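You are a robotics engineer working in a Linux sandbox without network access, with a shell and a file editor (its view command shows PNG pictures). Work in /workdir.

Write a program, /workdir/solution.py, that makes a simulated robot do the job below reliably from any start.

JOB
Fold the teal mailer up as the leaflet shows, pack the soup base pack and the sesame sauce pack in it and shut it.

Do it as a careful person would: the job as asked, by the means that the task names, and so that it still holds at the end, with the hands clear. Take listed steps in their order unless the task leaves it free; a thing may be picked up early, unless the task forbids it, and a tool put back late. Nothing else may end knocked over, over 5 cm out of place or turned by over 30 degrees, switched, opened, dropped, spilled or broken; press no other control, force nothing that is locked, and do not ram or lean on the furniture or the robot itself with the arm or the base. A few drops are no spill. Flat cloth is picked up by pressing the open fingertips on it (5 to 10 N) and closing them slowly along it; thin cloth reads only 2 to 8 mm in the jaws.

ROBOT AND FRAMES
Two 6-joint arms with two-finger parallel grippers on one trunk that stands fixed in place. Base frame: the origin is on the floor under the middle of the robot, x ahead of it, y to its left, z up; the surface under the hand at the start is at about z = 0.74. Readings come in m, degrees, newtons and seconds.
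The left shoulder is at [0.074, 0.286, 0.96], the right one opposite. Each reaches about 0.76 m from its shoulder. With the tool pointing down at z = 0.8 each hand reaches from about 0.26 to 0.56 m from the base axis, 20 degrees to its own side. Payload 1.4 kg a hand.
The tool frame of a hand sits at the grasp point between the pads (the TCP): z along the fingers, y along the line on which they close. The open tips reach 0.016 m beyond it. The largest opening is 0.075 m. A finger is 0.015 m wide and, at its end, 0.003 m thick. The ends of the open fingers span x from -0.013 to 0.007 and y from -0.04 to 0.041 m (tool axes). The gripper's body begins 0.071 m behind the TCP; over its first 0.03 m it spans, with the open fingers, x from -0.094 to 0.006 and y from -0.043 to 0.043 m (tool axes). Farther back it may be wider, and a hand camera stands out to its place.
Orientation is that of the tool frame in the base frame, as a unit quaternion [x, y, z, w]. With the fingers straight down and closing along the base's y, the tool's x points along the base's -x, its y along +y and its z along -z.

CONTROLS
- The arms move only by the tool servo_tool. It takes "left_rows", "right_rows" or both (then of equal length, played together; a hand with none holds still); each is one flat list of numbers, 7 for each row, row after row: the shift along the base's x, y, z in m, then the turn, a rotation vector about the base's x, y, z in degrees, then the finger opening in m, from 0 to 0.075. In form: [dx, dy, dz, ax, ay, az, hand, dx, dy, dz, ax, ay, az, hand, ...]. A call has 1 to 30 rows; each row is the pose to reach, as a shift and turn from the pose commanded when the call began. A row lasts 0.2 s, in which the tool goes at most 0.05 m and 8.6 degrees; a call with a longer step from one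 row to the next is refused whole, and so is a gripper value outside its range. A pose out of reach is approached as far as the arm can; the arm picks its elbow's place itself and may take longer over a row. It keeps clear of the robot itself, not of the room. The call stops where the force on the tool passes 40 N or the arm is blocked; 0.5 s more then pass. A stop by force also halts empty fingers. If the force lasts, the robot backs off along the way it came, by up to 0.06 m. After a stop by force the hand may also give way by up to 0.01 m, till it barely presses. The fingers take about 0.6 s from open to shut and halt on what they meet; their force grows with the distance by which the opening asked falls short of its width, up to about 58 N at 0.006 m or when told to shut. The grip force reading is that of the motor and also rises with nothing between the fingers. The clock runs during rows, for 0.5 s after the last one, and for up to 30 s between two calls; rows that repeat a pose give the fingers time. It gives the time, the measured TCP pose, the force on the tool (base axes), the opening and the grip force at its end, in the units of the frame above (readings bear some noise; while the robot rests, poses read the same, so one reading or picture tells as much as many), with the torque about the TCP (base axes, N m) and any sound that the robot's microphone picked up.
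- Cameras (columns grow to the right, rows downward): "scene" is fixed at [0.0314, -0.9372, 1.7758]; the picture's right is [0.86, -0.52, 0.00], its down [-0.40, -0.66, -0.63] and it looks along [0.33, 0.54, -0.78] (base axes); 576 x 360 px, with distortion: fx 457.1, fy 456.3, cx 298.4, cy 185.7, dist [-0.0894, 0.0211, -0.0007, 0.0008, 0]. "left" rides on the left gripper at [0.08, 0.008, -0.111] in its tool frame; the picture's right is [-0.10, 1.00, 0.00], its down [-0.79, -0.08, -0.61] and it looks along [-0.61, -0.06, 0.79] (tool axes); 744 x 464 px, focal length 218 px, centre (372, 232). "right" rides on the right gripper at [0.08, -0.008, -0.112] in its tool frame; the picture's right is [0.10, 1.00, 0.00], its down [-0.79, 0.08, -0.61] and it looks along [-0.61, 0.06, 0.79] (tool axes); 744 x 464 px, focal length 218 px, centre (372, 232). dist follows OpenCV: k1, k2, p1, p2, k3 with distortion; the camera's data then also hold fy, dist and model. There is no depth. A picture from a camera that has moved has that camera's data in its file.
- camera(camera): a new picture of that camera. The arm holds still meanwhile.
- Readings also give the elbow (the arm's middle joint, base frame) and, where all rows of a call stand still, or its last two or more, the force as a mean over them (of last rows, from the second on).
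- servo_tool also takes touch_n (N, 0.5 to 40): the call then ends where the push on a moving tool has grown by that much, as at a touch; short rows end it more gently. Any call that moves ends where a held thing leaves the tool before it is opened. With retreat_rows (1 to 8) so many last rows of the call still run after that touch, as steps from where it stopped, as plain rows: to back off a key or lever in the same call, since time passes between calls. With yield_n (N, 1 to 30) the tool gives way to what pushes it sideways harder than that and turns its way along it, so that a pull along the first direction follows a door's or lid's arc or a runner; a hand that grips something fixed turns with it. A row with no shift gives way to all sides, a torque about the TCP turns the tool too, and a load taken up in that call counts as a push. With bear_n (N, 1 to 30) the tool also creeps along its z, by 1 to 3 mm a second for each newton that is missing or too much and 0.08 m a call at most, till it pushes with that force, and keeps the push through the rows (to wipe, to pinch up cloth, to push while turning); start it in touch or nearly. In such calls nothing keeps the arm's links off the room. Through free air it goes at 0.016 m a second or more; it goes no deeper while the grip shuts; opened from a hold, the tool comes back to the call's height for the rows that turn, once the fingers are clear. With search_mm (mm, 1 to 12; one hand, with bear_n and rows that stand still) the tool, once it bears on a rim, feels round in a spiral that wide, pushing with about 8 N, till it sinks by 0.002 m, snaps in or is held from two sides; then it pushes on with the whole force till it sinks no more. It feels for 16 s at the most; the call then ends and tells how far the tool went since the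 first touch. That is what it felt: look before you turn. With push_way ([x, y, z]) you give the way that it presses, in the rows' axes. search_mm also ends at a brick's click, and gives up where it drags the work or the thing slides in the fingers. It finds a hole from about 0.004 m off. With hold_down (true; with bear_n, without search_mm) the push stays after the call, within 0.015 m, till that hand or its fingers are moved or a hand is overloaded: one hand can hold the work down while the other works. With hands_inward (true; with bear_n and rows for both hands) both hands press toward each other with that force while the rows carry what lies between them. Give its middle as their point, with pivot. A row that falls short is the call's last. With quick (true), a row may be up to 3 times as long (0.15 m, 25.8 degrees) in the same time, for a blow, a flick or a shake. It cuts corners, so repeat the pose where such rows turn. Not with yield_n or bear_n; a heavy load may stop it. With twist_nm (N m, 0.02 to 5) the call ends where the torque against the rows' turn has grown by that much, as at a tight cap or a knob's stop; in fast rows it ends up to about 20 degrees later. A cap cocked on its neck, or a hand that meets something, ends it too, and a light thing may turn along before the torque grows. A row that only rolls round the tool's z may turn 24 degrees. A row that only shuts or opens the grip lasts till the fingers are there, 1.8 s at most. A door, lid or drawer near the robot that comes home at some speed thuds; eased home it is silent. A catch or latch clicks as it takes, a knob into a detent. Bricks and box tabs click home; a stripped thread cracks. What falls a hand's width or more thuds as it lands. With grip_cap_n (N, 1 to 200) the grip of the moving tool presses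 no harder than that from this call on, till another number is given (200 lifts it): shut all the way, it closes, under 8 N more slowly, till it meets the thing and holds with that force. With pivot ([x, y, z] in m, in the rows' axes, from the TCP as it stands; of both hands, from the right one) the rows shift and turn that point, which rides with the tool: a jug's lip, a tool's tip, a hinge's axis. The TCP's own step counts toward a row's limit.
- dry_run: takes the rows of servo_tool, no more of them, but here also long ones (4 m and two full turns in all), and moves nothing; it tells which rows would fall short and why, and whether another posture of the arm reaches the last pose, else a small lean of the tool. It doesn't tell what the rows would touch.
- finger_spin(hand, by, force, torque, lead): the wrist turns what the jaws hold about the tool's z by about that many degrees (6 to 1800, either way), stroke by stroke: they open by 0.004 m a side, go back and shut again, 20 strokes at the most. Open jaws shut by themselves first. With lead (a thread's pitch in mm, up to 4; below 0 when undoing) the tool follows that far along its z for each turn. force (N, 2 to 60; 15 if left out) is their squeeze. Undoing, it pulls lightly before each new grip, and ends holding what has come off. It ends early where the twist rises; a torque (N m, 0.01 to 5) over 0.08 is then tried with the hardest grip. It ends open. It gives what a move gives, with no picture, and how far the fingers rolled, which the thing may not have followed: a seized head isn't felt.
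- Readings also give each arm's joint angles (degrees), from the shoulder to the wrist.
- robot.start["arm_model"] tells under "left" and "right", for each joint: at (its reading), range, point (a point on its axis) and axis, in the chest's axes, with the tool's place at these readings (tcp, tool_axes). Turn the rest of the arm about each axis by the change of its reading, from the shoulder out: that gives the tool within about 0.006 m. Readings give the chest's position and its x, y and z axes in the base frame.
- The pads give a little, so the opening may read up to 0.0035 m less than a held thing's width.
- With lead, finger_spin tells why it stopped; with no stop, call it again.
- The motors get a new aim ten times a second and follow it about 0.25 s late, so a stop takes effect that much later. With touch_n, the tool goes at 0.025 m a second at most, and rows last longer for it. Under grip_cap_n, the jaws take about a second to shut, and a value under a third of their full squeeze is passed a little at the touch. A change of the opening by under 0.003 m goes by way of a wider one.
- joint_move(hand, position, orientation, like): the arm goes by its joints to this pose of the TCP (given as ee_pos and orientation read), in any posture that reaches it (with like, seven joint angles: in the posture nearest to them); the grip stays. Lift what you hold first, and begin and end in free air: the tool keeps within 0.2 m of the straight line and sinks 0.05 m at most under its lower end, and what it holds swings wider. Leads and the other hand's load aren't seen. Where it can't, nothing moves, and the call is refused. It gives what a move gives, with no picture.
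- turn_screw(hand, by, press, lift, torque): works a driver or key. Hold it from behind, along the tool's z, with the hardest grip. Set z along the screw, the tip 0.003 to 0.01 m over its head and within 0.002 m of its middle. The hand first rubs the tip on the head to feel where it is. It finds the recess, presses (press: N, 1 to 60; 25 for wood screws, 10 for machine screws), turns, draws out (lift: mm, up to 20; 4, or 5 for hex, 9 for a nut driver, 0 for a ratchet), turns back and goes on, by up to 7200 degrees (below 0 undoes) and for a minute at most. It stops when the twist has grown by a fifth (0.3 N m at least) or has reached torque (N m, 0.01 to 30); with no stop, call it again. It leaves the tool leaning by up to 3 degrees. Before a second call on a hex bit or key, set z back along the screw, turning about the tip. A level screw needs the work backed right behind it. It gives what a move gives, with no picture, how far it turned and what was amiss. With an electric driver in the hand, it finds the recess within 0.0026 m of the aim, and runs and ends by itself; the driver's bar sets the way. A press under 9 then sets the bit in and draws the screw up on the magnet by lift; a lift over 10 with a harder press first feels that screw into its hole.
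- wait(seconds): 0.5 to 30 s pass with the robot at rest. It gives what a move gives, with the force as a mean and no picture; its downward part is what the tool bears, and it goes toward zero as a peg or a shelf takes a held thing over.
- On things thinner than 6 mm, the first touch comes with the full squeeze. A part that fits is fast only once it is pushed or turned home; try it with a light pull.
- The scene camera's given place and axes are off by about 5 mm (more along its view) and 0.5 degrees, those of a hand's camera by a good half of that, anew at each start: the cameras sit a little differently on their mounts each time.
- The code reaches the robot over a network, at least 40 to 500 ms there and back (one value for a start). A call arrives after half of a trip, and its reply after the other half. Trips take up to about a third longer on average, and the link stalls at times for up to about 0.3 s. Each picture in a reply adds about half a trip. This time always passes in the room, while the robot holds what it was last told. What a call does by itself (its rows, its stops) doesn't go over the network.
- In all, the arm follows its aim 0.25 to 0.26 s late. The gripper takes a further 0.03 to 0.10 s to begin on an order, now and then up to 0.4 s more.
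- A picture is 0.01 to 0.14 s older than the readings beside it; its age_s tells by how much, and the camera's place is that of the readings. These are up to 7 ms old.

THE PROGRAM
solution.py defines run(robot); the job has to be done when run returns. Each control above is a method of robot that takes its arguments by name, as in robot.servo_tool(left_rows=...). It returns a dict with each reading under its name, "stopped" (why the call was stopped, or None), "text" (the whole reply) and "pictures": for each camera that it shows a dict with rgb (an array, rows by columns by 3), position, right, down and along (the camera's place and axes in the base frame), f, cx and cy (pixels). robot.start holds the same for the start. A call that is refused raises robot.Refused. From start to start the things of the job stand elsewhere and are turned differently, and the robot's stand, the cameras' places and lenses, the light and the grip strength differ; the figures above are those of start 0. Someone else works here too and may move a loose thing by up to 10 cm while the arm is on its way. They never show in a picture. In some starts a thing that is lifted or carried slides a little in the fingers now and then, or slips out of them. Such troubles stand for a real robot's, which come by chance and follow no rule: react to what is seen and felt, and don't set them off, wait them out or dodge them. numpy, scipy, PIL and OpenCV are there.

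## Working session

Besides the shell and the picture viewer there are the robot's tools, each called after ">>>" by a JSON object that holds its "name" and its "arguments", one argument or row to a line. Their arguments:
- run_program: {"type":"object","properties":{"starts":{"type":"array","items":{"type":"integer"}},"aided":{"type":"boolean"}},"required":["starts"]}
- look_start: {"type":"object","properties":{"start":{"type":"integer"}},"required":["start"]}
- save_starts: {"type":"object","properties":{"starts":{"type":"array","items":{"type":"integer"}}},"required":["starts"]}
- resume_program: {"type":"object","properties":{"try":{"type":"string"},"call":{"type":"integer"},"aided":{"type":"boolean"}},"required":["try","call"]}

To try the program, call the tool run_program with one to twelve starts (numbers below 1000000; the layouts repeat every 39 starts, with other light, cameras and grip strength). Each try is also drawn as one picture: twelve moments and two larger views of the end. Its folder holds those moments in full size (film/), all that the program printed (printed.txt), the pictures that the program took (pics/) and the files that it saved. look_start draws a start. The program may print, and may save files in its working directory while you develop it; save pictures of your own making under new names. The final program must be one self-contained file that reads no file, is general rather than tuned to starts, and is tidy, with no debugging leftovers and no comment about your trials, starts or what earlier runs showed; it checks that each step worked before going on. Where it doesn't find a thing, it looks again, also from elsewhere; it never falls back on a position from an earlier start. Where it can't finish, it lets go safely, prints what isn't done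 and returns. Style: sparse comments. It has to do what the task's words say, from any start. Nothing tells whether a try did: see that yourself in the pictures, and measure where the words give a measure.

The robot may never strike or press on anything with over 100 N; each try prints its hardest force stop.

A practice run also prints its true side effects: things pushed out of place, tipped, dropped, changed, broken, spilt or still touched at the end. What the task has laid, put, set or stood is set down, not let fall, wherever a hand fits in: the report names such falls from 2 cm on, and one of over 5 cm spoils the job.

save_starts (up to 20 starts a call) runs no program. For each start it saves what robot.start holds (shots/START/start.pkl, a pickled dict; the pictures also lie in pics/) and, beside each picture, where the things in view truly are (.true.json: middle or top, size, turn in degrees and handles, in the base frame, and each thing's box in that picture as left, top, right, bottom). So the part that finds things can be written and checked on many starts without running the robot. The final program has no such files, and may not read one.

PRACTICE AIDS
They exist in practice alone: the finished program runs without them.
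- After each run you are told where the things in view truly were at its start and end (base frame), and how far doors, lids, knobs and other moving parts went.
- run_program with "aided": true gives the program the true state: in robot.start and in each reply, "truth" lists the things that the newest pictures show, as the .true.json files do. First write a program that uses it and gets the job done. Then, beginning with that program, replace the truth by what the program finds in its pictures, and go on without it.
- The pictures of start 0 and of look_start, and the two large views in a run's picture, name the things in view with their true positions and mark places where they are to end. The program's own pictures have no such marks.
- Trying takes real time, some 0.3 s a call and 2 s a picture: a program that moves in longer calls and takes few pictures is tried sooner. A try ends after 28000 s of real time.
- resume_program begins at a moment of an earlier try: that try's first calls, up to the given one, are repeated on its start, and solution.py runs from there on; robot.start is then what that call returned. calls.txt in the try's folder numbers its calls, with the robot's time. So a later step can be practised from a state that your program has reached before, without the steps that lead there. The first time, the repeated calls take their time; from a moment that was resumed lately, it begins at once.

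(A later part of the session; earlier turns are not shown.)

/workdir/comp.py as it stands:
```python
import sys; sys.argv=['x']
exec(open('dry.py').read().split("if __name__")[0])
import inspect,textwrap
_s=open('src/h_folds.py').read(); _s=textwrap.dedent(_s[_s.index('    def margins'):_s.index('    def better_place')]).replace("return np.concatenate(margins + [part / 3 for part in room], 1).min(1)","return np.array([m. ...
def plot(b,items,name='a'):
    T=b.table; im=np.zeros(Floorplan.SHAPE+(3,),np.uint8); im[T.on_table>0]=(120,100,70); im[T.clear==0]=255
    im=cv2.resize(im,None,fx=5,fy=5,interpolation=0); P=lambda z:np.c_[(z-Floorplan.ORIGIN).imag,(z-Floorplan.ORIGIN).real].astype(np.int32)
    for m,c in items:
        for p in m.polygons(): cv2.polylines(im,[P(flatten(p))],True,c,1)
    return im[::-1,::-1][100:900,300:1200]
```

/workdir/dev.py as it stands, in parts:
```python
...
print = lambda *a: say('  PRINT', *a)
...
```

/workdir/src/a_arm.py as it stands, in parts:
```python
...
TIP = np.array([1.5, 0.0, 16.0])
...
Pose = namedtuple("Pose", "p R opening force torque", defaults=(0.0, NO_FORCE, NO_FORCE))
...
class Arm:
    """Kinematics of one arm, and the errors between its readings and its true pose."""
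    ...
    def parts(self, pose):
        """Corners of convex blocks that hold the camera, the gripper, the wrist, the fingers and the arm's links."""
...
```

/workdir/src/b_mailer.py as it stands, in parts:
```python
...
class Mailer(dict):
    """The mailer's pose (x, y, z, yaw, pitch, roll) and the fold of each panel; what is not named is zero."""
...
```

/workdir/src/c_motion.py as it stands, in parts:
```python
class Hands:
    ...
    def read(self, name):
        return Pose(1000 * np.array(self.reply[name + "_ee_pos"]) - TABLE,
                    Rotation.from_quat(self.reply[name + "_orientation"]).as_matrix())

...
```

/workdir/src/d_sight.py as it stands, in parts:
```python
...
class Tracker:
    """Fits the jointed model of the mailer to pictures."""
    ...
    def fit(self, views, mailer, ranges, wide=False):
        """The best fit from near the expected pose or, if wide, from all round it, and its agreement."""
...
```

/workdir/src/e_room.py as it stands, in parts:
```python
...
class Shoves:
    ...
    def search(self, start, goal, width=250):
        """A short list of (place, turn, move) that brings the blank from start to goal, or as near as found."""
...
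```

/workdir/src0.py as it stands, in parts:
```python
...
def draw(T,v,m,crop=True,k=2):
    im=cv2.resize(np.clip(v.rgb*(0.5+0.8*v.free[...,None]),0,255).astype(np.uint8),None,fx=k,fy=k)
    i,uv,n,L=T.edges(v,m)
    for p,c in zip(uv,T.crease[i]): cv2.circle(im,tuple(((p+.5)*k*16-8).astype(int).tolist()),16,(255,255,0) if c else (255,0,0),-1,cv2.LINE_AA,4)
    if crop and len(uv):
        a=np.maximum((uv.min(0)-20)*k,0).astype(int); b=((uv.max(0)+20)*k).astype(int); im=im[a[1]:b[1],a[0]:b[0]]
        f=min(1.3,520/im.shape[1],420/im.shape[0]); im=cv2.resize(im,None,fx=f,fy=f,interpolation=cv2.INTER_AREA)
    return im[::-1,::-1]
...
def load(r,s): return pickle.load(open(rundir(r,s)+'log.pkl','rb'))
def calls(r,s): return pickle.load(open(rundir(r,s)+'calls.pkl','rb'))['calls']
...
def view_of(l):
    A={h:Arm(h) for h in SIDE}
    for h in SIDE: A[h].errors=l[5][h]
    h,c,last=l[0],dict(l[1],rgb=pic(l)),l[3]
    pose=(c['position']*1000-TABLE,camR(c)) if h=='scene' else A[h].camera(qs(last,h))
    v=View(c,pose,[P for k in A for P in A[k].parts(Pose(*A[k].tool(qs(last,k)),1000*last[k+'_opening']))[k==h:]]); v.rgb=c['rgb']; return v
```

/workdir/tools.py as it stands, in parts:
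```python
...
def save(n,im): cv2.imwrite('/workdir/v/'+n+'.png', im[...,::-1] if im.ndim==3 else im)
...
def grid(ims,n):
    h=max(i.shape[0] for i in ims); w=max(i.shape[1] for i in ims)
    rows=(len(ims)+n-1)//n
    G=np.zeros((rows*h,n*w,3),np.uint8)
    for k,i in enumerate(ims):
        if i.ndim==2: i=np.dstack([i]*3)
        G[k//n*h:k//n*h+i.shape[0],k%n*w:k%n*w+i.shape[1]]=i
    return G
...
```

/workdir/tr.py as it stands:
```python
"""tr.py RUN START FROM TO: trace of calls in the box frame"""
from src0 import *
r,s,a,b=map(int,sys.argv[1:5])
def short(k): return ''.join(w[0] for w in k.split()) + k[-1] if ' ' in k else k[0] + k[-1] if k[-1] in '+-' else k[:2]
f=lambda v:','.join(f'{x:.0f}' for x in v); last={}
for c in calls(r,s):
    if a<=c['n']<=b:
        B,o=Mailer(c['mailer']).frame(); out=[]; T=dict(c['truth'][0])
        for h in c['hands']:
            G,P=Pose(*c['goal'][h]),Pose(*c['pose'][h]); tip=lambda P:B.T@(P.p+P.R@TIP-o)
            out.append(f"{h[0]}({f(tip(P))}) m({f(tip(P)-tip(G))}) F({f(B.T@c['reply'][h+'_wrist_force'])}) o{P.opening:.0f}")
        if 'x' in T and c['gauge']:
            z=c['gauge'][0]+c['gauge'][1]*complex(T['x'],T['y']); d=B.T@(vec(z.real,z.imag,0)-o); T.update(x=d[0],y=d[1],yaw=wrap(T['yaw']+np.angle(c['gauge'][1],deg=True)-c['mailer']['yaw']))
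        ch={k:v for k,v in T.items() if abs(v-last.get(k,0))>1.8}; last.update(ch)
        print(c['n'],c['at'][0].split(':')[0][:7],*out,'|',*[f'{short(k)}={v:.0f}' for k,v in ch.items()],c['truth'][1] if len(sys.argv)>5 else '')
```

```bash
cd /workdir && ./ll 075 56 | grep -v 'PRINT\|back_off' | cut -c1-190; cat src/i_table.py
```

```text
== runs/075_start56
8 t7 calibrate  
  misfit 20 1.0 1.8
  gauge 0.8 -4.1 -0.3
  look0 53 (347,-150,-32) err(0.0,0.0,0.0)  q 0.88 
61 t86 pick soup  (right,0,20) {'soup': (252, 226, 8, -80, 0), 'sesa': (424, 203, 8, 108, 0)} (254+217j,99)
  !! 64 ['right hand out of reach, approached as far as the arm can: row 1 (row 1: the arm would meet the other arm; short by 0.023 m and 0.0 degrees)']
  !! 66 ['left hand out of reach, approached as far as the arm can: row 1 (row 1: the arm would meet the other arm; short by 0.023 m and 0.0 degrees)']
76 t106 pick soup  (right,0,20) {'soup': (252, 226, 8, -80, 0), 'sesa': (424, 203, 8, 108, 0)} (256+217j,99)
  !! 79 ['right hand out of reach, approached as far as the arm can: row 1 (row 1: the arm would meet the other arm; short by 0.027 m and 0.0 degrees)']
  !! 81 ['left hand out of reach, approached as far as the arm can: row 1 (row 1: the arm would meet the other arm; short by 0.023 m and 0.0 degrees)']
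91 t126 pick soup  (right,0,20) {'soup': (252, 226, 8, -80, 0), 'sesa': (424, 203, 8, 108, 0)} (256+219j,99)
  !! 94 ['right hand out of reach, approached as far as the arm can: row 1 (row 1: the arm would meet the other arm; short by 0.027 m and 0.0 degrees)']
  !! 96 ['left hand out of reach, approached as far as the arm can: row 1 (row 1: the arm would meet the other arm; short by 0.024 m and 0.0 degrees)']
106 t146 pick soup  (right,0,30) {'soup': (252, 226, 8, -80, 0), 'sesa': (424, 203, 8, 108, 0)} (257+219j,99)
113 t157 put_down soup  (420-450j,-23) (right,0,30)  
120 t170 pick sesam (left,180,8) {'soup': (420, -444, 8, 158, 0), 'sesa': (424, 203, 8, 108, 0)} (426+198j,107)
127 t181 put_down sesam (380+0j,-43) (left,0,8)  
133 t189 pick sesam (right,180,8) {'soup': (420, -444, 8, 158, 0), 'sesa': (378, 4, 11, 137, 0)} (380-2j,136)
142 t202 put_down sesam (540-395j,-11) (right,0,8)  
  look1 151 (348,-150,-33) err(0.5,0.2,0.0)  q 0.89 
151 t216 shove (431-295j,297-248j)  
  look2 159 (289,-83,-57) err(1.0,-0.2,0.0)  q 0.95 
159 t231 shove (306-250j,236-191j)  
  look3 167 (266,-32,-72) err(0.4,0.3,-0.2)  q 0.98 
167 t246 shove (454+125j,504-8j)  
  look4 175 (262,-56,-90) err(0.6,1.5,-0.3)  q 0.96 
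175 t264 shove (490+34j,501-57j)  
  look5 183 (257,-73,-106) err(0.2,0.5,-0.3)  q 0.97 
183 t282 shove (248+129j,387+104j)  
  look6 191 (293,-87,-125) err(0.9,0.8,-0.3)  q 0.95 
191 t298 shove (273-253j,312-212j)  
  look7 199 (316,-48,-117) err(0.3,0.2,-0.4)  q 0.95 
199 t313 shove (453+49j,442+17j)  
  look8 207 (304,-67,-122) err(0.5,0.7,-0.2)  q 0.95 
207 t329 shove (351+130j,478+67j)  
  look9 215 (330,-89,-137) err(1.1,0.1,-0.2)  q 0.93 
215 t346 shove (274-248j,302-228j)  
  look10 223 (354,-64,-136) err(0.1,0.4,-0.5)  q 0.93 
223 t361 shove (447+116j,474+96j)  
  look11 231 (365,-70,-142) err(0.7,0.6,-0.4)  q 0.92 
231 t376 shove (530-39j,507-63j)  
  look12 239 (350,-81,-144) err(1.0,0.7,-0.4)  q 0.91 
  look13 242 (350,-81,-144) err(0.4,0.6,-0.4)  q 0.91 
242 t394 calibrate  
  misfit 40 1.1 1.9
  gauge 1.0 -3.8 -0.5
  look14 290 (349,-81,-144) err(0.0,0.0,0.0)  q 0.94 
290 t468 raise_front  
  look15 317 (348,-81,-144) err(0.6,0.3,-0.0) fr=62 ba=27 q 0.75 
317 t541 crease_front  
  look16 332 (338,-66,-142) err(0.2,0.0,-0.1) fl=26 fr=79 ba=26 q 0.85 tilt26
332 t594 drag (325-12j,-137)  
  look17 347 (308,4,-134) err(0.0,0.6,-0.0) fl=25 fr=80 ba=26 q 0.83 tilt25
347 t620 raise_back  
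  look18 361 (307,7,-135) err(-0.1,0.4,0.2) fr=80 ba=81 q 0.90 
361 t676 drag (405-45j,-97)  
  !! 363 ["left hand out of reach, approached as far as the arm can: row 4 (row 4: the arm would meet the robot's body; short by 0.007 m and 0.0 degrees)"]
  look19 373 (307,7,-135) err(-0.8,0.2,0.2) fr=80 ba=81 q 0.91 
373 t698 drag (405-45j,-97)  
  !! 375 ["left hand out of reach, approached as far as the arm can: row 4 (row 4: the arm would meet the robot's body; short by 0.01 m and 0.0 degrees)"]
  look20 385 (307,7,-135) err(-0.2,0.7,0.3) fr=80 ba=81 q 0.91 
385 t720 drag (405-45j,-97)  
  !! 387 ["left hand out of reach, approached as far as the arm can: row 4 (row 4: the arm would meet the robot's body; short by 0.004 m and 0.0 degrees)"]
  look21 397 (307,7,-135) err(-0.3,0.2,0.2) fr=80 ba=81 q 0.90 
397 t742 drag (405-45j,-97)  
QUIT


Grasp = namedtuple("Grasp", "hand flip tilt")


def over(z, height, R, opening=0.0, push=0j, down=0.0):
    return tip_at((z.real, z.imag, height), R, opening, (push.real, push.imag, -down))


def nearer_hand(z):
    return "left" if z.imag > 0 else "right"


def taking(pack, grasp, height, opening=0.0):
    """The pose of a hand that takes the pack across its width and leans along it."""
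    yaw = pack.yaw + grasp.flip
    place = pack.place - spin(yaw) * np.interp(grasp.tilt, (-22, -10, 20, 42), (-15, 0, 0, 22))
    return over(place, height, rot("z", yaw) @ rot("y", -grasp.tilt) @ DOWN, opening)


class Mover(Folder):
    """Moves the packs and the flat blank about on the table."""

    PARKED, LOW = -350, 34

    def __init__(self, robot):
        super().__init__(robot)
        self.table, self.packs = None, {}

    def obstacles(self):
        points = [super().obstacles(), *(dots([raised(corners(pack), PACK_SIZE[2])]) for pack in self.packs.values())]
        if self.table:
            rim = Floorplan.cells()[self.table.clear == Floorplan.CELL][::4]
            points.append(raised(rim, 60))
        return np.concatenate(points)

    def peek(self, z, swing):
        """A view of a table point from well above."""
        hand = nearer_hand(z)
        seat, bearing = flatten(self.arms[hand].seat), self.bearing(hand, z)
        distance, tilt = (np.interp(abs(z - seat), (200, 450, 700), values) for values in ((270, 370, 500), (-12, 0, 25)))
        place = seat + distance * spin(bearing)
        R = rot("z", bearing + swing) @ rot("y", -tilt) @ DOWN
        self.approach(hand, over(complex(max(place.real, 260), place.imag), 200, R, WIDE), rest=1)
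        return self.view(hand)

    def find_packs(self):
        """Searches the table for the packs whose place is not known."""
        for shift in (0, -110, 110):
            lost = [name for name in PACK_IS_YELLOW if name not in self.packs]
            if lost:
                views = self.survey(shift)
                self.table = self.table or Floorplan(views, self.mailer)
            for name in lost:
                pack, whole = find_pack(views, name)
                for swing in (0, 40, -40):
                    if pack and not whole:
                        pack, whole = find_pack([self.peek(pack.place, swing)], name)
                if whole:
                    self.packs[name] = pack
        if len(self.packs) < len(PACK_IS_YELLOW):
            raise Failed("a pack is nowhere to be seen")

    def bearing(self, hand, z):
        return np.angle(z - flatten(self.arms[hand].seat), deg=True)

    def from_packs(self, but=None):
        return Floorplan.distance(Floorplan.cover(corners(pack) for name, pack in self.packs.items() if name != but))

    def fits(self, hand, pose, from_packs):
        """Whether the hand gets down to this pose clear of box, table, robot, clutter and the other pack."""
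        arm = self.arms[hand]
        if not self.reaches(hand, [pose, pose._replace(p=pose.p + (0, 0, 85))], 3):
            return False
        if self.locked and arm.clearance(pose._replace(p=pose.p + (0, 0, 15)), dots(self.mailer.polygons())) < 4:
            return False
        body = np.concatenate(arm.parts(pose)[:3])
        tips = pose.p + block((-6, 0, 4), (14, pose.opening / 2 + 7, 12)) @ pose.R.T
        points = np.r_[body, tips]
        z, height = flatten(points), points[:, 2]
        return (body[:, 2].min() > 6 and z[height < 140].real.min() > 170
                and Floorplan.read(self.table.clear, z - 0.45 * height).min() > 8
                and Floorplan.read(from_packs, z[height < 24]).min() > 0)

    def grasps(self, hand, pack, from_packs, tilts=(8, 0, 20, -10, 30, -22, 42, -34)):
        options = (Grasp(hand, flip, tilt) for tilt in tilts for flip in
                   sorted((0, 180), key=lambda flip: abs(wrap(pack.yaw + flip - self.bearing(hand, pack.place)))))
        return (grasp for grasp in options if self.fits(hand, taking(pack, grasp, 5, WIDE), from_packs))

    def places(self, hand, from_packs):
        """Where the right hand may park a pack, or where the left one may leave it for the right; best first."""
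        z, polygons = Floorplan.cells(), [flatten(polygon) for polygon in self.mailer.polygons()]
        margins = [self.table.on_table - 55, self.table.clear - 70, from_packs - 70, z.real - 250]
        for name in {hand, "right"}:
            margins.append(115 - np.abs(np.abs(z - flatten(self.arms[name].seat)) - 385))
        if hand == "right":
            margins += [Floorplan.distance(Floorplan.cover(polygons)) - 90, self.PARKED - 30 - z.imag]
        else:
            margins.append(Floorplan.distance(Floorplan.cover(polygons[:1])) - 35)
        score = np.minimum(np.min(margins, 0), 25) - 0.05 * np.abs(z - (420 - 450j if hand == "right" else 380))
        for _ in range(6):
            place = z.flat[score.argmax()]
            score[np.abs(z - place) < 25] = -np.inf
            yield from (Pack(place, self.bearing(hand, place) + swing) for swing in (0, 45, -45, 90))

    def pick(self, name, grasp):
        """Looks at the pack from close above, then takes it."""
        hand, expected = grasp.hand, self.packs.pop(name)
        self.approach(hand, taking(expected, grasp, 90, WIDE), rest=1)
        pack, whole = find_pack([self.view(hand)], name)
        if not whole:
            raise Failed(f"the {name} is not where it was")
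        if abs(pack.place - expected.place) > 20 or abs(wrap(pack.yaw - expected.yaw, 180)) > 12:
            self.packs[name] = pack
            raise Failed(f"the {name} lies elsewhere")
        pack = pack._replace(yaw=expected.yaw + wrap(pack.yaw - expected.yaw, 180))
        self.go(hand, taking(pack, grasp, 32, WIDE))
        self.settle(hand)
        self.go(hand, taking(pack, grasp, 5, WIDE), step=10)
        self.grip(hand, 0, rest=5, grip_cap_n=12)
        self.carrying = True
        self.carry(hand, taking(pack, grasp, self.LOW))

    def carry(self, hand, *poses, step=20.0):
        for pose in poses:
            if abs(self.opening(hand) - PACK_SIZE[1]) > 8:
                raise Failed("the pack is not between the fingers")
            self.go(hand, pose, step=step)

    def let_go(self, hand, opening):
        self.carry(hand, self.goal[hand])
        self.carrying = False
        self.grip(hand, opening, grip_cap_n=200)

    def finger(self, hand, z, height, push=0j, down=0.0):
        """The pose of a shut hand that works on the table with its fingertips."""
        bearing = self.bearing(hand, z)
        lean = np.interp(abs(z - flatten(self.arms[hand].seat)), (400, 550, 680), (0, 24, 51))
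        roll = np.clip(-90 * SIDE[hand] - np.interp(z.real, (290, 360), (bearing, 0)), -105, 105)
        return over(z, height, rot("z", bearing) @ rot("y", -lean) @ rot("z", roll) @ DOWN, 0.0, push, down)

    def rake(self, name):
        """Draws a pack that no hand can take toward the nearer arm."""
        pack = self.packs.pop(name)
        hand = nearer_hand(pack.place)
        finger, out = partial(self.finger, hand), spin(self.bearing(hand, pack.place))
        beyond = ((corners(pack) - pack.place) / out).real.max() + 22
        start = next((z for z in pack.place + out * np.arange(beyond, -35, -4)
                      if self.reaches(hand, [finger(z, 3, down=3)], 0) and Floorplan.read(self.table.clear, z) > 25), None)
        if start is None or reach(start) < 500:
            raise Failed(f"no hand can get at the {name}")
        self.approach(hand, finger(start - 80 * out, 70))
        self.go(hand, finger(start, 32))
        self.go(hand, finger(start, 3, down=3), finger(start - 120 * out, 3, -3 * out, 3), step=8)
        self.go(hand, finger(start - 115 * out, 5), finger(start - 115 * out, 80))

    def put_down(self, name, place, grasp):
        hand = grasp.hand
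        self.carry(hand, taking(place, grasp, self.LOW))
        self.carry(hand, taking(place, grasp, 5), step=8)
        self.let_go(hand, WIDE)
        self.go(hand, taking(place, grasp, 90, WIDE), rest=2)
        pack, whole = find_pack([self.view(hand)], name)
        self.packs[name] = pack if whole else place

    def ferry(self, name):
        """Takes the pack one stage toward the free part of the table on the right."""
        from_packs = self.from_packs(name)
        for hand in ("right", "left"):
            for grasp in self.grasps(hand, self.packs[name], from_packs):
                for place in self.places(hand, from_packs):
                    for putting in self.grasps(hand, place, from_packs, [grasp.tilt]):
                        self.pick(name, grasp)
                        return self.put_down(name, place, putting)
        self.rake(name)

    def pack_in(self, name, level):
        def inside(x, y, z, pitch=9.0, opening=0.0):
            return self.at((x, y, z), edgewise(1, grasp.tilt, pitch), opening)

        grasp = next(self.grasps("right", self.packs[name], self.from_packs(name), (8, 0, 20)), None)
        if not grasp:
            return self.ferry(name)
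        self.pick(name, grasp)
        self.carry("right", inside(220, -25, self.LOW, 0), inside(160, -20, 80), inside(0, -13, 78))
        self.carry("right", inside(0, 3, 11 + PACK_SIZE[2] * level), step=8)
        self.let_go("right", 62)
        self.go("right", inside(0, -13, 75, opening=62), inside(0, -30, 100, opening=62))

    def shove(self, track):
        hand = nearer_hand(track.mean())
        finger, ways = partial(self.finger, hand), np.gradient(track) / np.abs(np.gradient(track))
        self.approach(hand, finger(track[0], 35))
        self.go(hand, finger(track[0], 0, down=2), step=8)
        self.go(hand, *(finger(z, 0, 2 * way, 2) for z, way in zip(track[1:], ways[1:])), step=11)
        short = np.clip(-(flatten(self.miss(hand)) / ways[-1]).real, 0, 15)
        self.go(hand, finger(track[-1] + short * ways[-1], 0, 2 * ways[-1], 2), step=8, rest=2)
        self.go(hand, finger(track[-1] - 6 * ways[-1], 1), finger(track[-1] - 6 * ways[-1], 60))
```

```bash
cd /workdir && python3 - <<'E'
from src0 import *
import glob,re
for d in sorted(glob.glob('runs/0[67]*')):
    if not os.path.exists(d+'/log.txt') or "robot's body" not in open(d+'/log.txt').read(): continue
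    r,s=map(int,re.findall(r'\d+',d))
    try: C=calls(r,s)
    except Exception as e: continue
    for c in C:
        if "robot's body" in c['reply']['text']:
            h=re.search(r'(left|right) hand out',c['reply']['text'])[1]; A=Arm(h); P=Pose(*c['pose'][h])
            print(r,s,c['n'],h,P.p.round(),[ (k,tuple(p[p[:,0].argmin()].round())) for k,p in enumerate(A.parts(P)) if k in(0,1,2,7)], 'wrist',(P.p-P.R@A.HAND).round())
E
python3 tr.py 75 42 170 176; ./ll 075 42 | grep -B3 -A1 '!! 174' | cut -c1-150; python3 - <<'E'
from src0 import *
for c in calls(75,42):
    if 171<=c['n']<=174: h=c['hands'][0]; P=Pose(*c['pose'][h]); print(c['n'],c['at'],h,(P.p+P.R@TIP).round(),P.R[:,2].round(2),c['reply'][h+'_joint angles'])
E
ls shots | head -50 | tr '\n' ' '
```

```text
170 enter l(-27,-189,146) m(1,-0,-4) F(-1,0,-0) o75 r(68,179,148) m(1,0,-2) F(1,0,0) o75 | x=4 
173 enter r(144,169,32) m(1,-1,-3) F(-2,0,-0) o0 l(-47,-418,186) m(1,1,-4) F(-0,1,-1) o75 | x=0 
174 shove r(144,168,1) m(0,0,0) F(0,1,0) o0 | 
175 back_of l(-47,-418,186) m(0,0,0) F(-0,-0,0) o75 | 
176 back_of l(-45,-418,255) m(2,0,-1) F(-0,2,-1) o75 | 
164 t299 shove (549+55j,461+82j)  
  look8 172 (344,-28,-166) err(-0.1,0.9,0.1)  q 0.92 
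172 t317 shove (247-228j,388-224j)  
  !! 174 ['stopped in row 5 (right hand): the force on the tool passed its limit at 40 N (the readings are from after the stop); the commanded pose is
  PRINT Trying to bring the blank between the arms: stopped in row 5 (right hand): the force on the tool passed its limit at 40 N (the readings are fr
173 ['enter:883', 'approach:894'] right [ 246. -227.   32.] [-0.01  0.   -1.  ] [32.2, 9.5, 0.0, 144.4, 27.3, 89.9, -58.9]
174 ['shove:1609', 'shove_blank:1659'] right [ 245. -227.    1.] [-0.    0.01 -1.  ] [32.5, 16.6, 0.0, 146.6, 17.8, 89.9, -58.6]
0 1 10 11 12 13 14 15 16 17 18 19 2 20 21 22 23 24 25 26 27 28 29 3 30 31 32 33 34 35 36 37 38 39 4 5 6 7 8 9 Traceback (most recent call last):
  File "<stdin>", line 4, in <module>
NameError: name 'os' is not defined. Did you mean: 'cos'? Or did you forget to import 'os'?
```

```bash
cd /workdir && python3 - <<'E'
from src0 import *
import glob,re,os
for d in sorted(glob.glob('runs/0[67]*')):
    if not os.path.exists(d+'/log.txt') or "robot's body" not in open(d+'/log.txt').read(): continue
    r,s=map(int,re.findall(r'\d+',d))
    try: C=calls(r,s)
    except Exception as e: continue
    for c in C:
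        if "robot's body" in c['reply']['text']:
            h=re.search(r'(left|right) hand out',c['reply']['text'])[1]; A=Arm(h); P=Pose(*c['pose'][h])
            print(r,s,c['n'],h,P.p.round(),*[f"{k}:{p[p[:,0].argmin()].round()}" for k,p in enumerate(A.parts(P)) if k in(0,1,2,7)], 'wrist',(P.p-P.R@A.HAND).round())
from PIL import Image
ims=[np.array(Image.open(glob.glob(f'shots/{s}/pics/*scene.png')[0]).convert('RGB')) for s in (17,11,26,33)]
save('a',grid(ims,2))
E
```

```text
73 33 274 left [274. 143. 116.] 0:[138. 259. 149.] 1:[225. 188. 206.] 2:[221. 293. 243.] 7:[177. 247. 293.] wrist [278. 285. 212.]
73 6 236 left [270.  94. 123.] 0:[135. 209. 160.] 1:[223. 139. 214.] 2:[219. 243. 253.] 7:[154. 225. 278.] wrist [276. 235. 221.]
73 6 257 left [261. 101. 124.] 0:[125. 216. 161.] 1:[214. 145. 215.] 2:[210. 249. 254.] 7:[146. 229. 282.] wrist [267. 241. 223.]
73 6 276 left [268.  94. 124.] 0:[133. 210. 161.] 1:[221. 139. 215.] 2:[216. 243. 253.] 7:[152. 225. 279.] wrist [274. 236. 222.]
75 56 363 left [256.  40.  64.] 0:[294. 114. 151.] 1:[156.  17. 118.] 2:[168.  28. 159.] 7:[153.  71. 344.] wrist [225.  42. 234.]
75 56 375 left [253.  40.  63.] 0:[291. 115. 150.] 1:[154.  16. 117.] 2:[166.  28. 157.] 7:[151.  72. 342.] wrist [222.  42. 232.]
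75 56 387 left [255.  40.  60.] 0:[293. 114. 147.] 1:[156.  15. 115.] 2:[169.  26. 155.] 7:[154.  69. 340.] wrist [226.  41. 229.]
```

View /workdir/v/a.png

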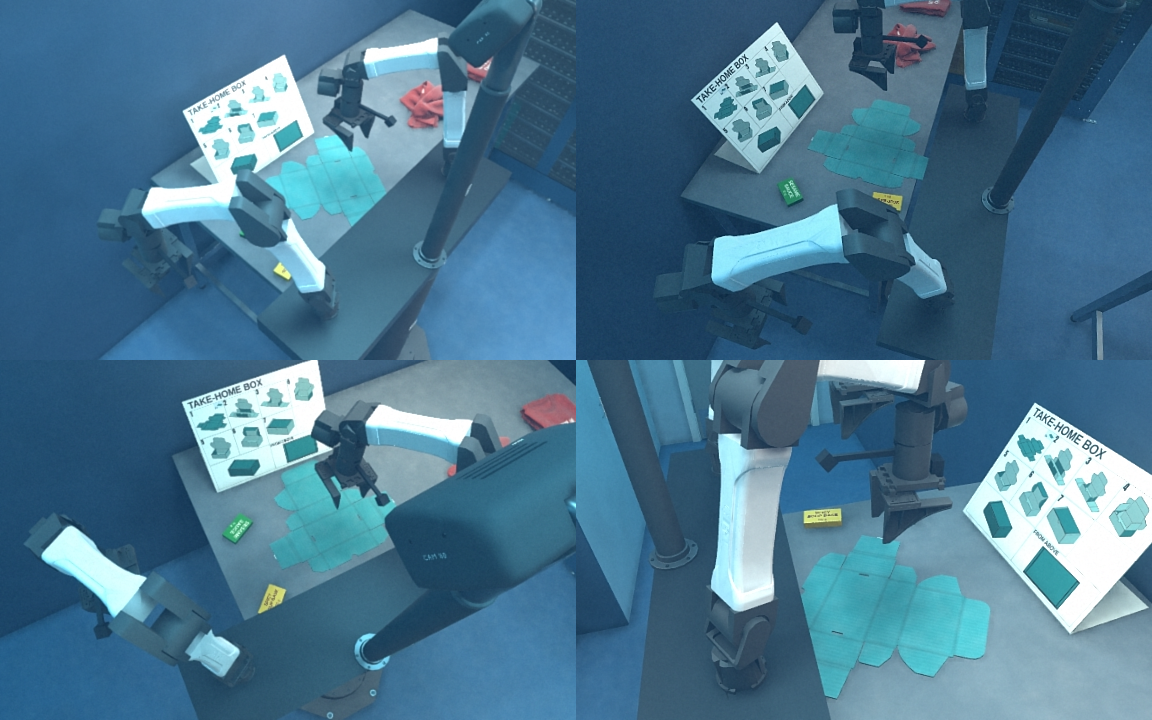

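```bash
cd /workdir && for sn in 74:486 75:501 60:502 42:573 66:516; do s=${sn%:*}; n=${sn#*:}; echo "== $s"; grep "look.* $n " runs/075_start$s/log.txt | cut -c1-150; python3 tr.py 75 $s $((n+1)) $((n+9)) | grep -v 'settle\|enter'; done; python3 tr.py 75 69 518 524
```

```text
== 74
  look20 486 (457,-36,-89) err(1.1,-0.2,-0.1) fr=83 ba=93 li=38 tu=75 w+=89 w-=90 q 0.76 
488 shut_li r(3,-35,149) m(-0,-2,-1) F(1,-2,0) o40 | ba=91 
492 shut_li r(8,-10,119) m(5,1,-4) F(0,-2,0) o40 | y=16 ya=4 tu=78 li=48 
493 shut_li r(8,-35,86) m(5,-5,-9) F(-0,1,1) o30 | y=20 tu=73 li=72 
494 shut_li r(7,-38,68) m(4,-0,-2) F(1,-2,3) o30 | tu=62 li=79 o-=90 
495 shut_li r(7,-56,70) m(4,-9,-5) F(-2,4,-0) o33 | y=24 tu=82 li=66 
== 75
  look20 501 (462,-31,-89) err(0.8,-0.0,-0.0) fr=84 ba=93 li=35 tu=75 w+=90 w-=90 q 0.73 
503 shut_li r(2,-28,155) m(-1,-0,-0) F(-0,-1,2) o40 | ba=91 
504 shut_li r(6,-8,122) m(3,-0,-5) F(0,-2,1) o40 | y=16 ya=3 tu=79 li=46 
505 shut_li r(6,-33,86) m(3,-3,-9) F(-0,2,0) o30 | y=21 tu=73 li=71 
506 shut_li r(4,-35,71) m(1,3,1) F(0,-0,2) o30 | tu=67 li=78 o-=90 
507 shut_li r(3,-42,78) m(-0,5,3) F(2,-2,3) o34 | tu=57 li=81 
508 shut_li r(2,-43,66) m(-1,5,4) F(-0,0,14) o34 | tu=-1 li=88 
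510 shut_li r(4,-47,156) m(1,1,-5) F(0,-0,-1) o34 | tu=22 li=54 
== 60
  look21 502 (425,-83,-88) err(0.4,2.1,0.1) fr=82 ba=89 tu=73 w+=89 w-=91 q 0.68 
504 shut_li r(4,32,177) m(1,0,-1) F(1,-1,-0) o40 | 
506 shut_li r(3,34,162) m(-0,-1,14) F(-0,1,9) o40 | tu=86 
507 shut_li r(5,-34,89) m(2,-4,-6) F(-2,3,2) o30 | y=20 ya=4 tu=72 li=70 fe+=90 fe-=90 
508 shut_li r(4,-36,71) m(1,2,2) F(-1,1,2) o30 | tu=63 li=79 
509 shut_li r(7,-57,70) m(4,-10,-5) F(1,-3,0) o34 | y=25 tu=83 li=64 
510 shut_li r(19,-71,37) m(16,-22,-25) F(-0,1,0) o34 | tu=86 li=60 
== 42
  look28 573 (422,-81,-89) err(-0.1,1.7,0.4) fr=83 ba=91 tu=75 w+=88 w-=92 q 0.70 
575 shut_li r(4,38,180) m(1,-1,1) F(4,-8,-3) o40 | be-=89 
577 shut_li r(3,32,145) m(0,-8,-5) F(2,-4,1) o40 | tu=109 li=7 
578 shut_li r(3,-31,92) m(-0,-1,-4) F(-1,1,2) o30 | li=61 fe+=90 fe-=90 ba=91 
579 shut_li r(2,-37,70) m(-1,1,0) F(1,-1,5) o30 | tu=103 li=77 
580 shut_li r(3,-45,74) m(-0,2,-1) F(1,-3,3) o33 | tu=94 li=82 
581 shut_li r(2,-44,62) m(-1,4,-0) F(-1,0,12) o32 | tu=88 li=91 
== 66
  look23 516 (429,-47,-96) err(0.5,0.3,-0.4) fr=84 ba=90 li=5 tu=72 w+=88 w-=90 q 0.69 
518 shut_li r(3,29,179) m(0,-1,1) F(4,-7,-3) o40 | 
521 shut_li r(4,27,143) m(1,-6,-5) F(1,-3,1) o40 | tu=108 li=9 
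522 shut_li r(5,-29,92) m(2,1,-3) F(-3,2,2) o30 | tu=111 li=60 fe+=89 fe-=89 
523 shut_li r(4,-35,73) m(0,0,0) F(1,-0,1) o30 | y=3 tu=106 li=73 
524 shut_li r(4,-36,71) m(1,2,1) F(-0,-0,2) o30 | tu=103 
525 shut_li r(5,-49,71) m(2,-2,-3) F(0,-1,1) o33 | tu=93 li=84 
518 shut_li r(3,-48,73) m(-0,0,10) F(-1,-2,17) o33 | x=-4 tu=95 li=83 fr=84 w+=91 t+=80 fe+=89 i+=99 o+=90 w-=89 t-=93 fe-=89 ba=91 
520 shut_li r(5,-50,155) m(2,-3,-6) F(1,-1,-2) o33 | li=91 tu=88 
521 enter l(-189,-36,149) m(-2,1,-1) F(-1,3,1) o74 r(193,-5,149) m(2,-2,-1) F(2,4,-0) o75 | o-=90 i-=86 be+=90 be-=90 
524 enter l(-121,-62,224) m(-1,-1,-1) F(-1,-0,-1) o74 r(131,-40,222) m(1,-2,-3) F(0,2,2) o75 | 
```

```bash
cd /workdir && grep look runs/075_start75/log.txt | tail -3 | cut -c1-170; python3 - <<'E'
from src0 import *
T=Tracker(); ims=[]
for s in (75,41,60,74):
    D=load(75,s)
    for k,K in enumerate(D['looks']):
        if K['what']!='shut the lid' or K['truth'].get('lid',0)<20: continue
        V=[view_of(D['log'][i]) for i in K['pics']]; R=dict(K['ranges'],tuck=(0,110))
        for n in range(4,len(V)+1,2):
            m,q=T.fit(V[:n],Mailer(K['before']),R,n>4)
            print(s,k,n,f'q{q:.2f}',*[f"{x}={m[x]:.0f}({K['truth'].get(x,0):.0f})" for x in ['x','y','yaw',*R]])
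            if q>0.6: break
        if s==75: ims+=[draw(T,v,m) for v in V[:4]]
save('a',grid(ims[-8:],4))
E
for s in 42 47 53 66 69; do grep look runs/075_start$s/log.txt | tail -1 | cut -c1-170; done
```

```text
  look20 501 (462,-31,-89) err(0.8,-0.0,-0.0) fr=84 ba=93 li=35 tu=75 w+=90 w-=90 q 0.73 
  look21 516 (484,-28,-85) err(0.4,1.2,0.1) fr=83 ba=95 li=50(54) tu=89(22) w+=86 w-=90 q 0.73 
  look22 532 (546,-17,-84) err(1.2,1.1,0.2) fr=86 ba=93 li=95(54) tu=85(33) w+=87 w-=90 q 0.76 
75 20 4 q0.73 x=462(462) y=-31(-31) yaw=-89(-89) back=93(0) front=84(0) lid=35(37) tuck=75(73)
75 21 4 q0.76 x=484(483) y=-29(-29) yaw=-85(-85) back=94(0) front=83(0) lid=52(54) tuck=22(22)
75 22 4 q0.76 x=546(544) y=-17(-18) yaw=-84(-85) back=93(0) front=86(87) lid=95(54) tuck=85(33)
41 25 4 q0.77 x=433(432) y=-39(-39) yaw=-92(-92) back=93(0) front=82(82) lid=53(55) tuck=22(24)
41 26 4 q0.78 x=454(453) y=-37(-38) yaw=-89(-89) back=93(0) front=83(84) lid=52(55) tuck=25(24)
41 27 4 q0.76 x=474(473) y=-36(-36) yaw=-86(-86) back=94(0) front=85(85) lid=51(55) tuck=24(23)
60 22 4 q0.73 x=464(463) y=-76(-77) yaw=-85(-85) back=93(0) front=83(0) lid=36(38) tuck=74(73)
60 23 4 q0.78 x=482(481) y=-73(-74) yaw=-82(-82) back=93(0) front=82(0) lid=53(54) tuck=22(22)
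74 20 4 q0.75 x=457(456) y=-36(-36) yaw=-89(-89) back=93(0) front=83(84) lid=38(40) tuck=75(73)
74 21 4 q0.74 x=496(495) y=-28(-29) yaw=-86(-86) back=93(91) front=84(85) lid=38(40) tuck=75(73)
74 22 4 q0.73 x=533(532) y=-17(-17) yaw=-79(-79) back=92(91) front=84(86) lid=38(39) tuck=73(73)
74 23 4 q0.77 x=569(568) y=-12(-12) yaw=-84(-84) back=93(91) front=85(86) lid=42(45) tuck=75(73)
74 24 4 q0.73 x=588(588) y=-1(-0) yaw=-91(-91) back=93(91) front=90(91) lid=42(43) tuck=75(73)
  look29 589 (424,-80,-89) err(0.3,2.3,0.3) fr=82 ba=94 li=89 tu=87 w+=90 w-=109(90) q 0.74 
  look26 603 (401,-43,-96) err(1.0,2.2,0.0) fr=83 ba=92 li=91 tu=84(88) w+=94(90) w-=107(89) q 0.80 
  look21 521 (416,-41,-95) err(1.3,0.1,0.1) fr=86(82) ba=92 li=91 tu=84(88) w+=91 w-=104(89) q 0.75 
  look24 534 (432,-49,-96) err(0.6,-2.5,-0.1) fr=82 ba=92 li=92 tu=84 w+=85(89) w-=92(89) q 0.78 
  look22 526 (417,-42,-96) err(0.8,-1.5,-0.1) fr=88 ba=93 li=91 tu=86 w+=113(91) w-=81(89) q 0.76 
```

View /workdir/v/a.png

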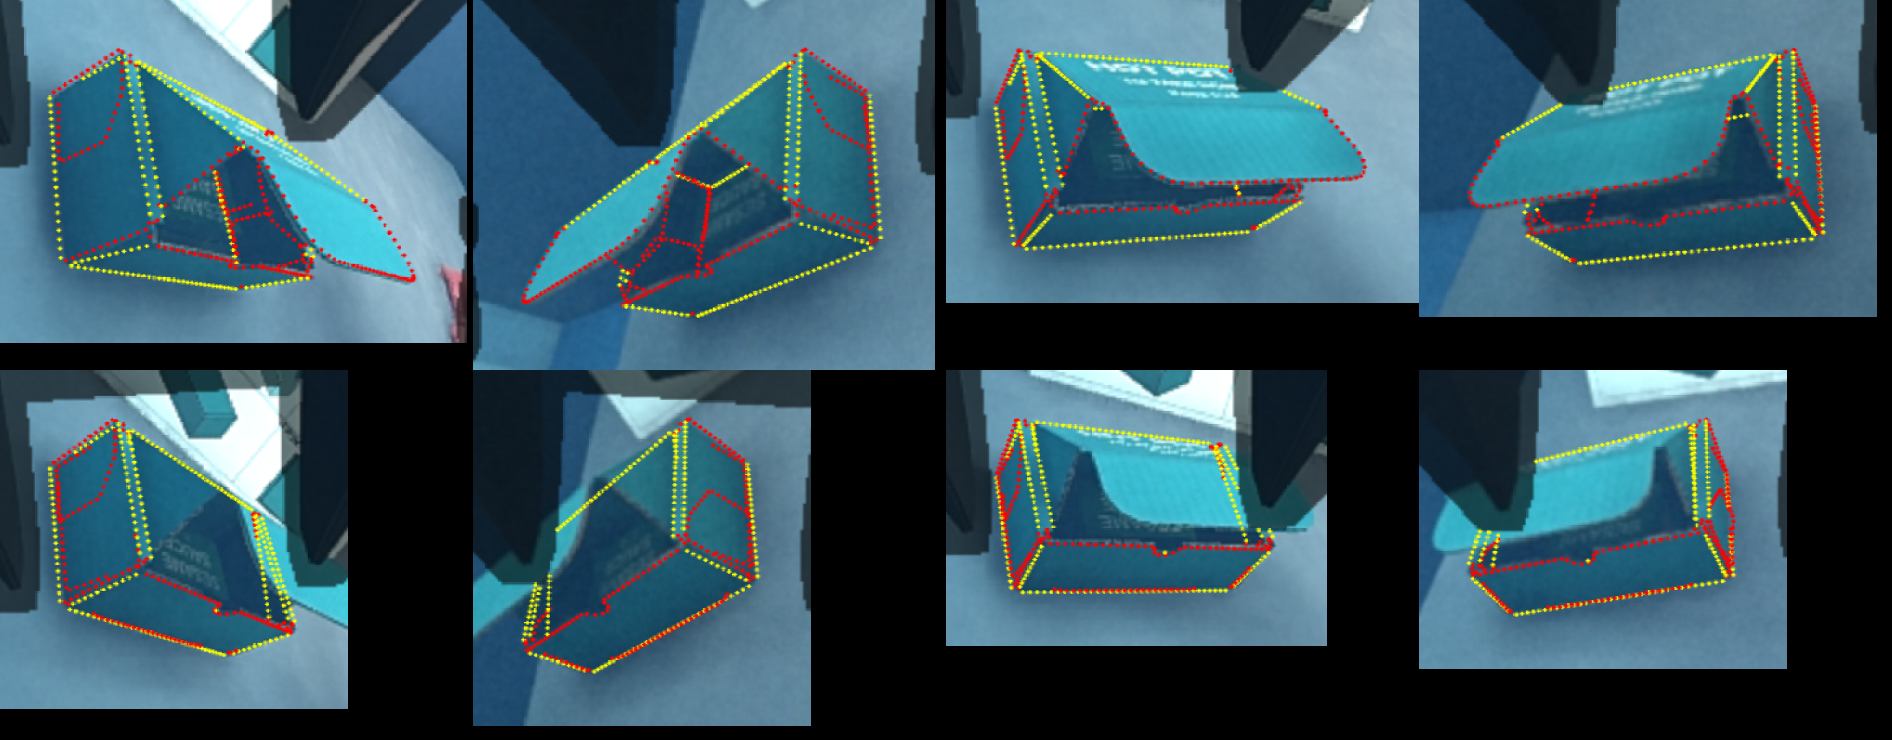

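```bash
cd /workdir && cat ed.py && cat dry.py && cat gaps.py | head -40
```

```text
def sub(f,*pairs):
    s=open(f).read()
    for a,b in zip(pairs[::2],pairs[1::2]):
        assert s.count(a)==1,(s.count(a),a); s=s.replace(a,b)
    open(f,'w').write(s)
def cut(f,a,b,new):
    s=open(f).read(); i=s.index(a); j=s.index(b,i+1) if b else len(s); open(f,'w').write(s[:i]+new+s[j:])
"""Kinematic dry run with perfect vision, with an audit of transit moves."""
from src0 import *
import os
old=open('old2/dev.py').read(); exec(old[old.index('def cloud'):old.index('def audit')]+old[old.index('def balls'):old.index('def mark')]+old[old.index('def panel_gap'):])
from scipy.spatial.distance import cdist
class R0:
    class Refused(Exception): pass
    start=start(0)
class Dry(Job):
    audit=True
    def __init__(s): Job.__init__(s,R0); s.low={}; s.rows_=0; s.ncalls=0
    def send(s,batch,options):
        f=sys._getframe(1); chain=[]
        while f and len(chain)<2:
            if f.f_code.co_name not in ('move','go','grip','carry'): chain.append(f.f_code.co_name)
            f=f.f_back
        n=len(next(iter(batch.values()))); s.rows_+=n; s.ncalls+=1; s.heard='click'
        key=s.undone[:14]+':'+'<'.join(chain)
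        def low(k,v,lim):
            if v<lim: L=s.low.setdefault(key,{}); L[k]=min(L.get(k,999),round(v))
        for i in range(n):
            for h in batch: s.sent[h],s.goal[h]=batch[h][i]
            if not s.audit: continue
            K={h:balls(s.arms[h],s.arms[h].solve(*s.goal[h][:2]),s.goal[h].opening) for h in SIDE}; B,o=s.mailer.frame()
            for h in batch:
                X,r=K[h]; low(h[0]+'slack',s.arms[h].slack(s.arms[h].aim(s.goal[h])),1); low(h[0]+'x',(X[:,0]-r)[X[:,2]-r<135].min(initial=999),178)
                if chain[0] in ('enter','park','survey','pack_in','pick') and s.mailer['front']:
                    for k,v in panel_gap((X-o)@B,s.mailer,PANELS,r).items(): low(h[0]+':'+k,v,14)
            (X,r),(Y,t)=K.values(); low('gap',(cdist(X,Y)-r[:,None]-t).min(),16)
        return True
    def settle(s,h): pass
    def miss(s,h): return np.zeros(3)
    def wait(s,t): pass
    def opening(s,h): return {'seat_tab':8,'carry':52}.get(sys._getframe(1).f_code.co_name,2)
    def view(s,h): return None
    def calibrate(s): s.rounds.append(0)
    def back_off(s): raise
def simulate(b,first=1,last=None):
    b.tracker.fit=lambda v,m,r,wide:(m,1)
    def find_pack(views,name,base=0):
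        L=sys._getframe(1).f_locals
        if base: return Pack(b.mailer.place()[0],0),name not in b.packs or abs(b.packs[name].place-b.mailer.place()[0])<1
        return L.get('expected') or L.get('place') or raked[name],True
    raked={}; ev=[]; sys.modules["src0"].find_pack=find_pack
    for n in 'pick put_down rake shove'.split():
        def w(*a,n=n):
            if n=='rake': p=b.packs[a[0]]; raked[a[0]]=p._replace(place=p.place-90*spin(b.bearing('left' if p.place.imag>0 else 'right',p.place)))
            ev.append({'pick':lambda:f' {a[1].hand[0]}{a[1].tilt}','put_down':lambda:f'>{a[1].place:.0f}','rake':lambda:' RAKE','shove':lambda:'.'}[n]()); return getattr(Job,n)(b,*a)
        setattr(b,n,w)
    def bp(fold,ideal):
        R=Rehearsal(b,fold,ideal); p=Rehearsal.better_place(R,b.mailer.place()); m=lambda p:R.margins(np.array([p[0]]),np.array([p[1]]))[0]
        if 'bring' not in b.undone or not p or not ev[-1]=='.': ev.append(f' [{m(b.mailer.place()):.0f}'+(f'>{m(p):.0f}@{p[0]:.0f},{p[1]:.0f}]' if p else ']'))
        return p
    b.better_place=bp; b.park(*SIDE); b.low={}
    try:
        for st in b.steps()[first:last]: st()
    except Failed as e: ev.append(f' FAILED {b.undone} {e}')
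    return ''.join(ev)
def setup(s):
    b=Dry(); b.rounds=[0]; T=truth(s%39); new=[d for d in sorted(glob.glob('runs/*')) if int(d[5:8])>=72 and int(d.split('start')[1])%39==s and os.path.exists(d+'/log.txt') and '8 calib' in open(d+'/log.txt').read()[:9]]
    if new:
        D=pickle.load(open(new[-1]+'/log.pkl','rb')); k=D['looks'][0]['pics'][-1]+1; L=D['log'][k:k+5]; views=list(map(view_of,L)); b.mailer=Mailer(D['looks'][0]['fit'])
        for h in SIDE: b.arms[h].errors=L[0][5][h]
    else:
        d=f'runs/070_start{s}/'; L=pickle.load(open(d+'log.pkl','rb')); C=pickle.load(open(d+'cal.pkl','rb')); b.mailer=Mailer(C['mailer'])
        for h in SIDE: b.arms[h].errors=C['errors'][h]
        views=[mkview(b.arms,l[1],l[2],l[3]) for l in L[-5:]]
    b.table=Floorplan(views,b.mailer)
    b.packs={n:Pack(complex(*T[n]['centre'][:2])*1000,T[n]['yaw']) for n in PACK_IS_YELLOW}
    return b
if __name__=='__main__':
  for s in map(int,sys.argv[2:]):
    b=setup(s); t=time.time(); print(s,simulate(b,1,int(sys.argv[1])),b.ncalls,b.rows_,round(time.time()-t))
    for k,v in b.low.items(): print('   ',k,*[f'{a}={c}' for a,c in v.items()])
exec(open('comp.py').read())
class G(Rehearsal):
    def move(s,paths,**k):
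        for i in range(max(map(len,paths.values()))):
            for h,p in paths.items():
                P=s.goal[h]=p[min(i,len(p)-1)]; s.poses[h]=balls(s.arms[h],s.arms[h].limited(s.arms[h].aim(P)),P.opening)
            if len(s.poses)==2:
                (X,r),(Y,t)=s.poses.values(); s.gap=min(vars(s).get('gap',999),(cdist(X,Y)-r[:,None]-t).min())
b=setup(17); b.park(*SIDE)
for a in b.arms.values(): a.errors[:]=0
for n,f,st,yaws,ideal in (('front',Folder.raise_front,{},(-146,-134,-128,-122,-116),b.SLANTED),('back',Folder.raise_back,dict(front=80,back=28),(-146,-134,-122),b.SLANTED))+tuple((n+str(s),partial(f,s=s),dict(front=80,back=80),(-110,-94,-80),b.SQUARE) for n,f in (('ear',Folder.fold_ears),('side',Folder.roll_side),('wing',Folder.bend_wing)) for s in (1,-1))+(('tuck',Folder.bend_tuck,dict(front=80,back=80),(-110,-94,-80),b.SQUARE),):
    b.mailer=Mailer(st); b.locked={1} if n=='side-1' else set()
    print(n,' | '.join(f'{yaw}: '+' '.join(f'{G(b,f,(ideal[0]+d,yaw)).gap:.0f}' for d in (0,-60j,40j,-40,40)) for yaw in yaws))
```

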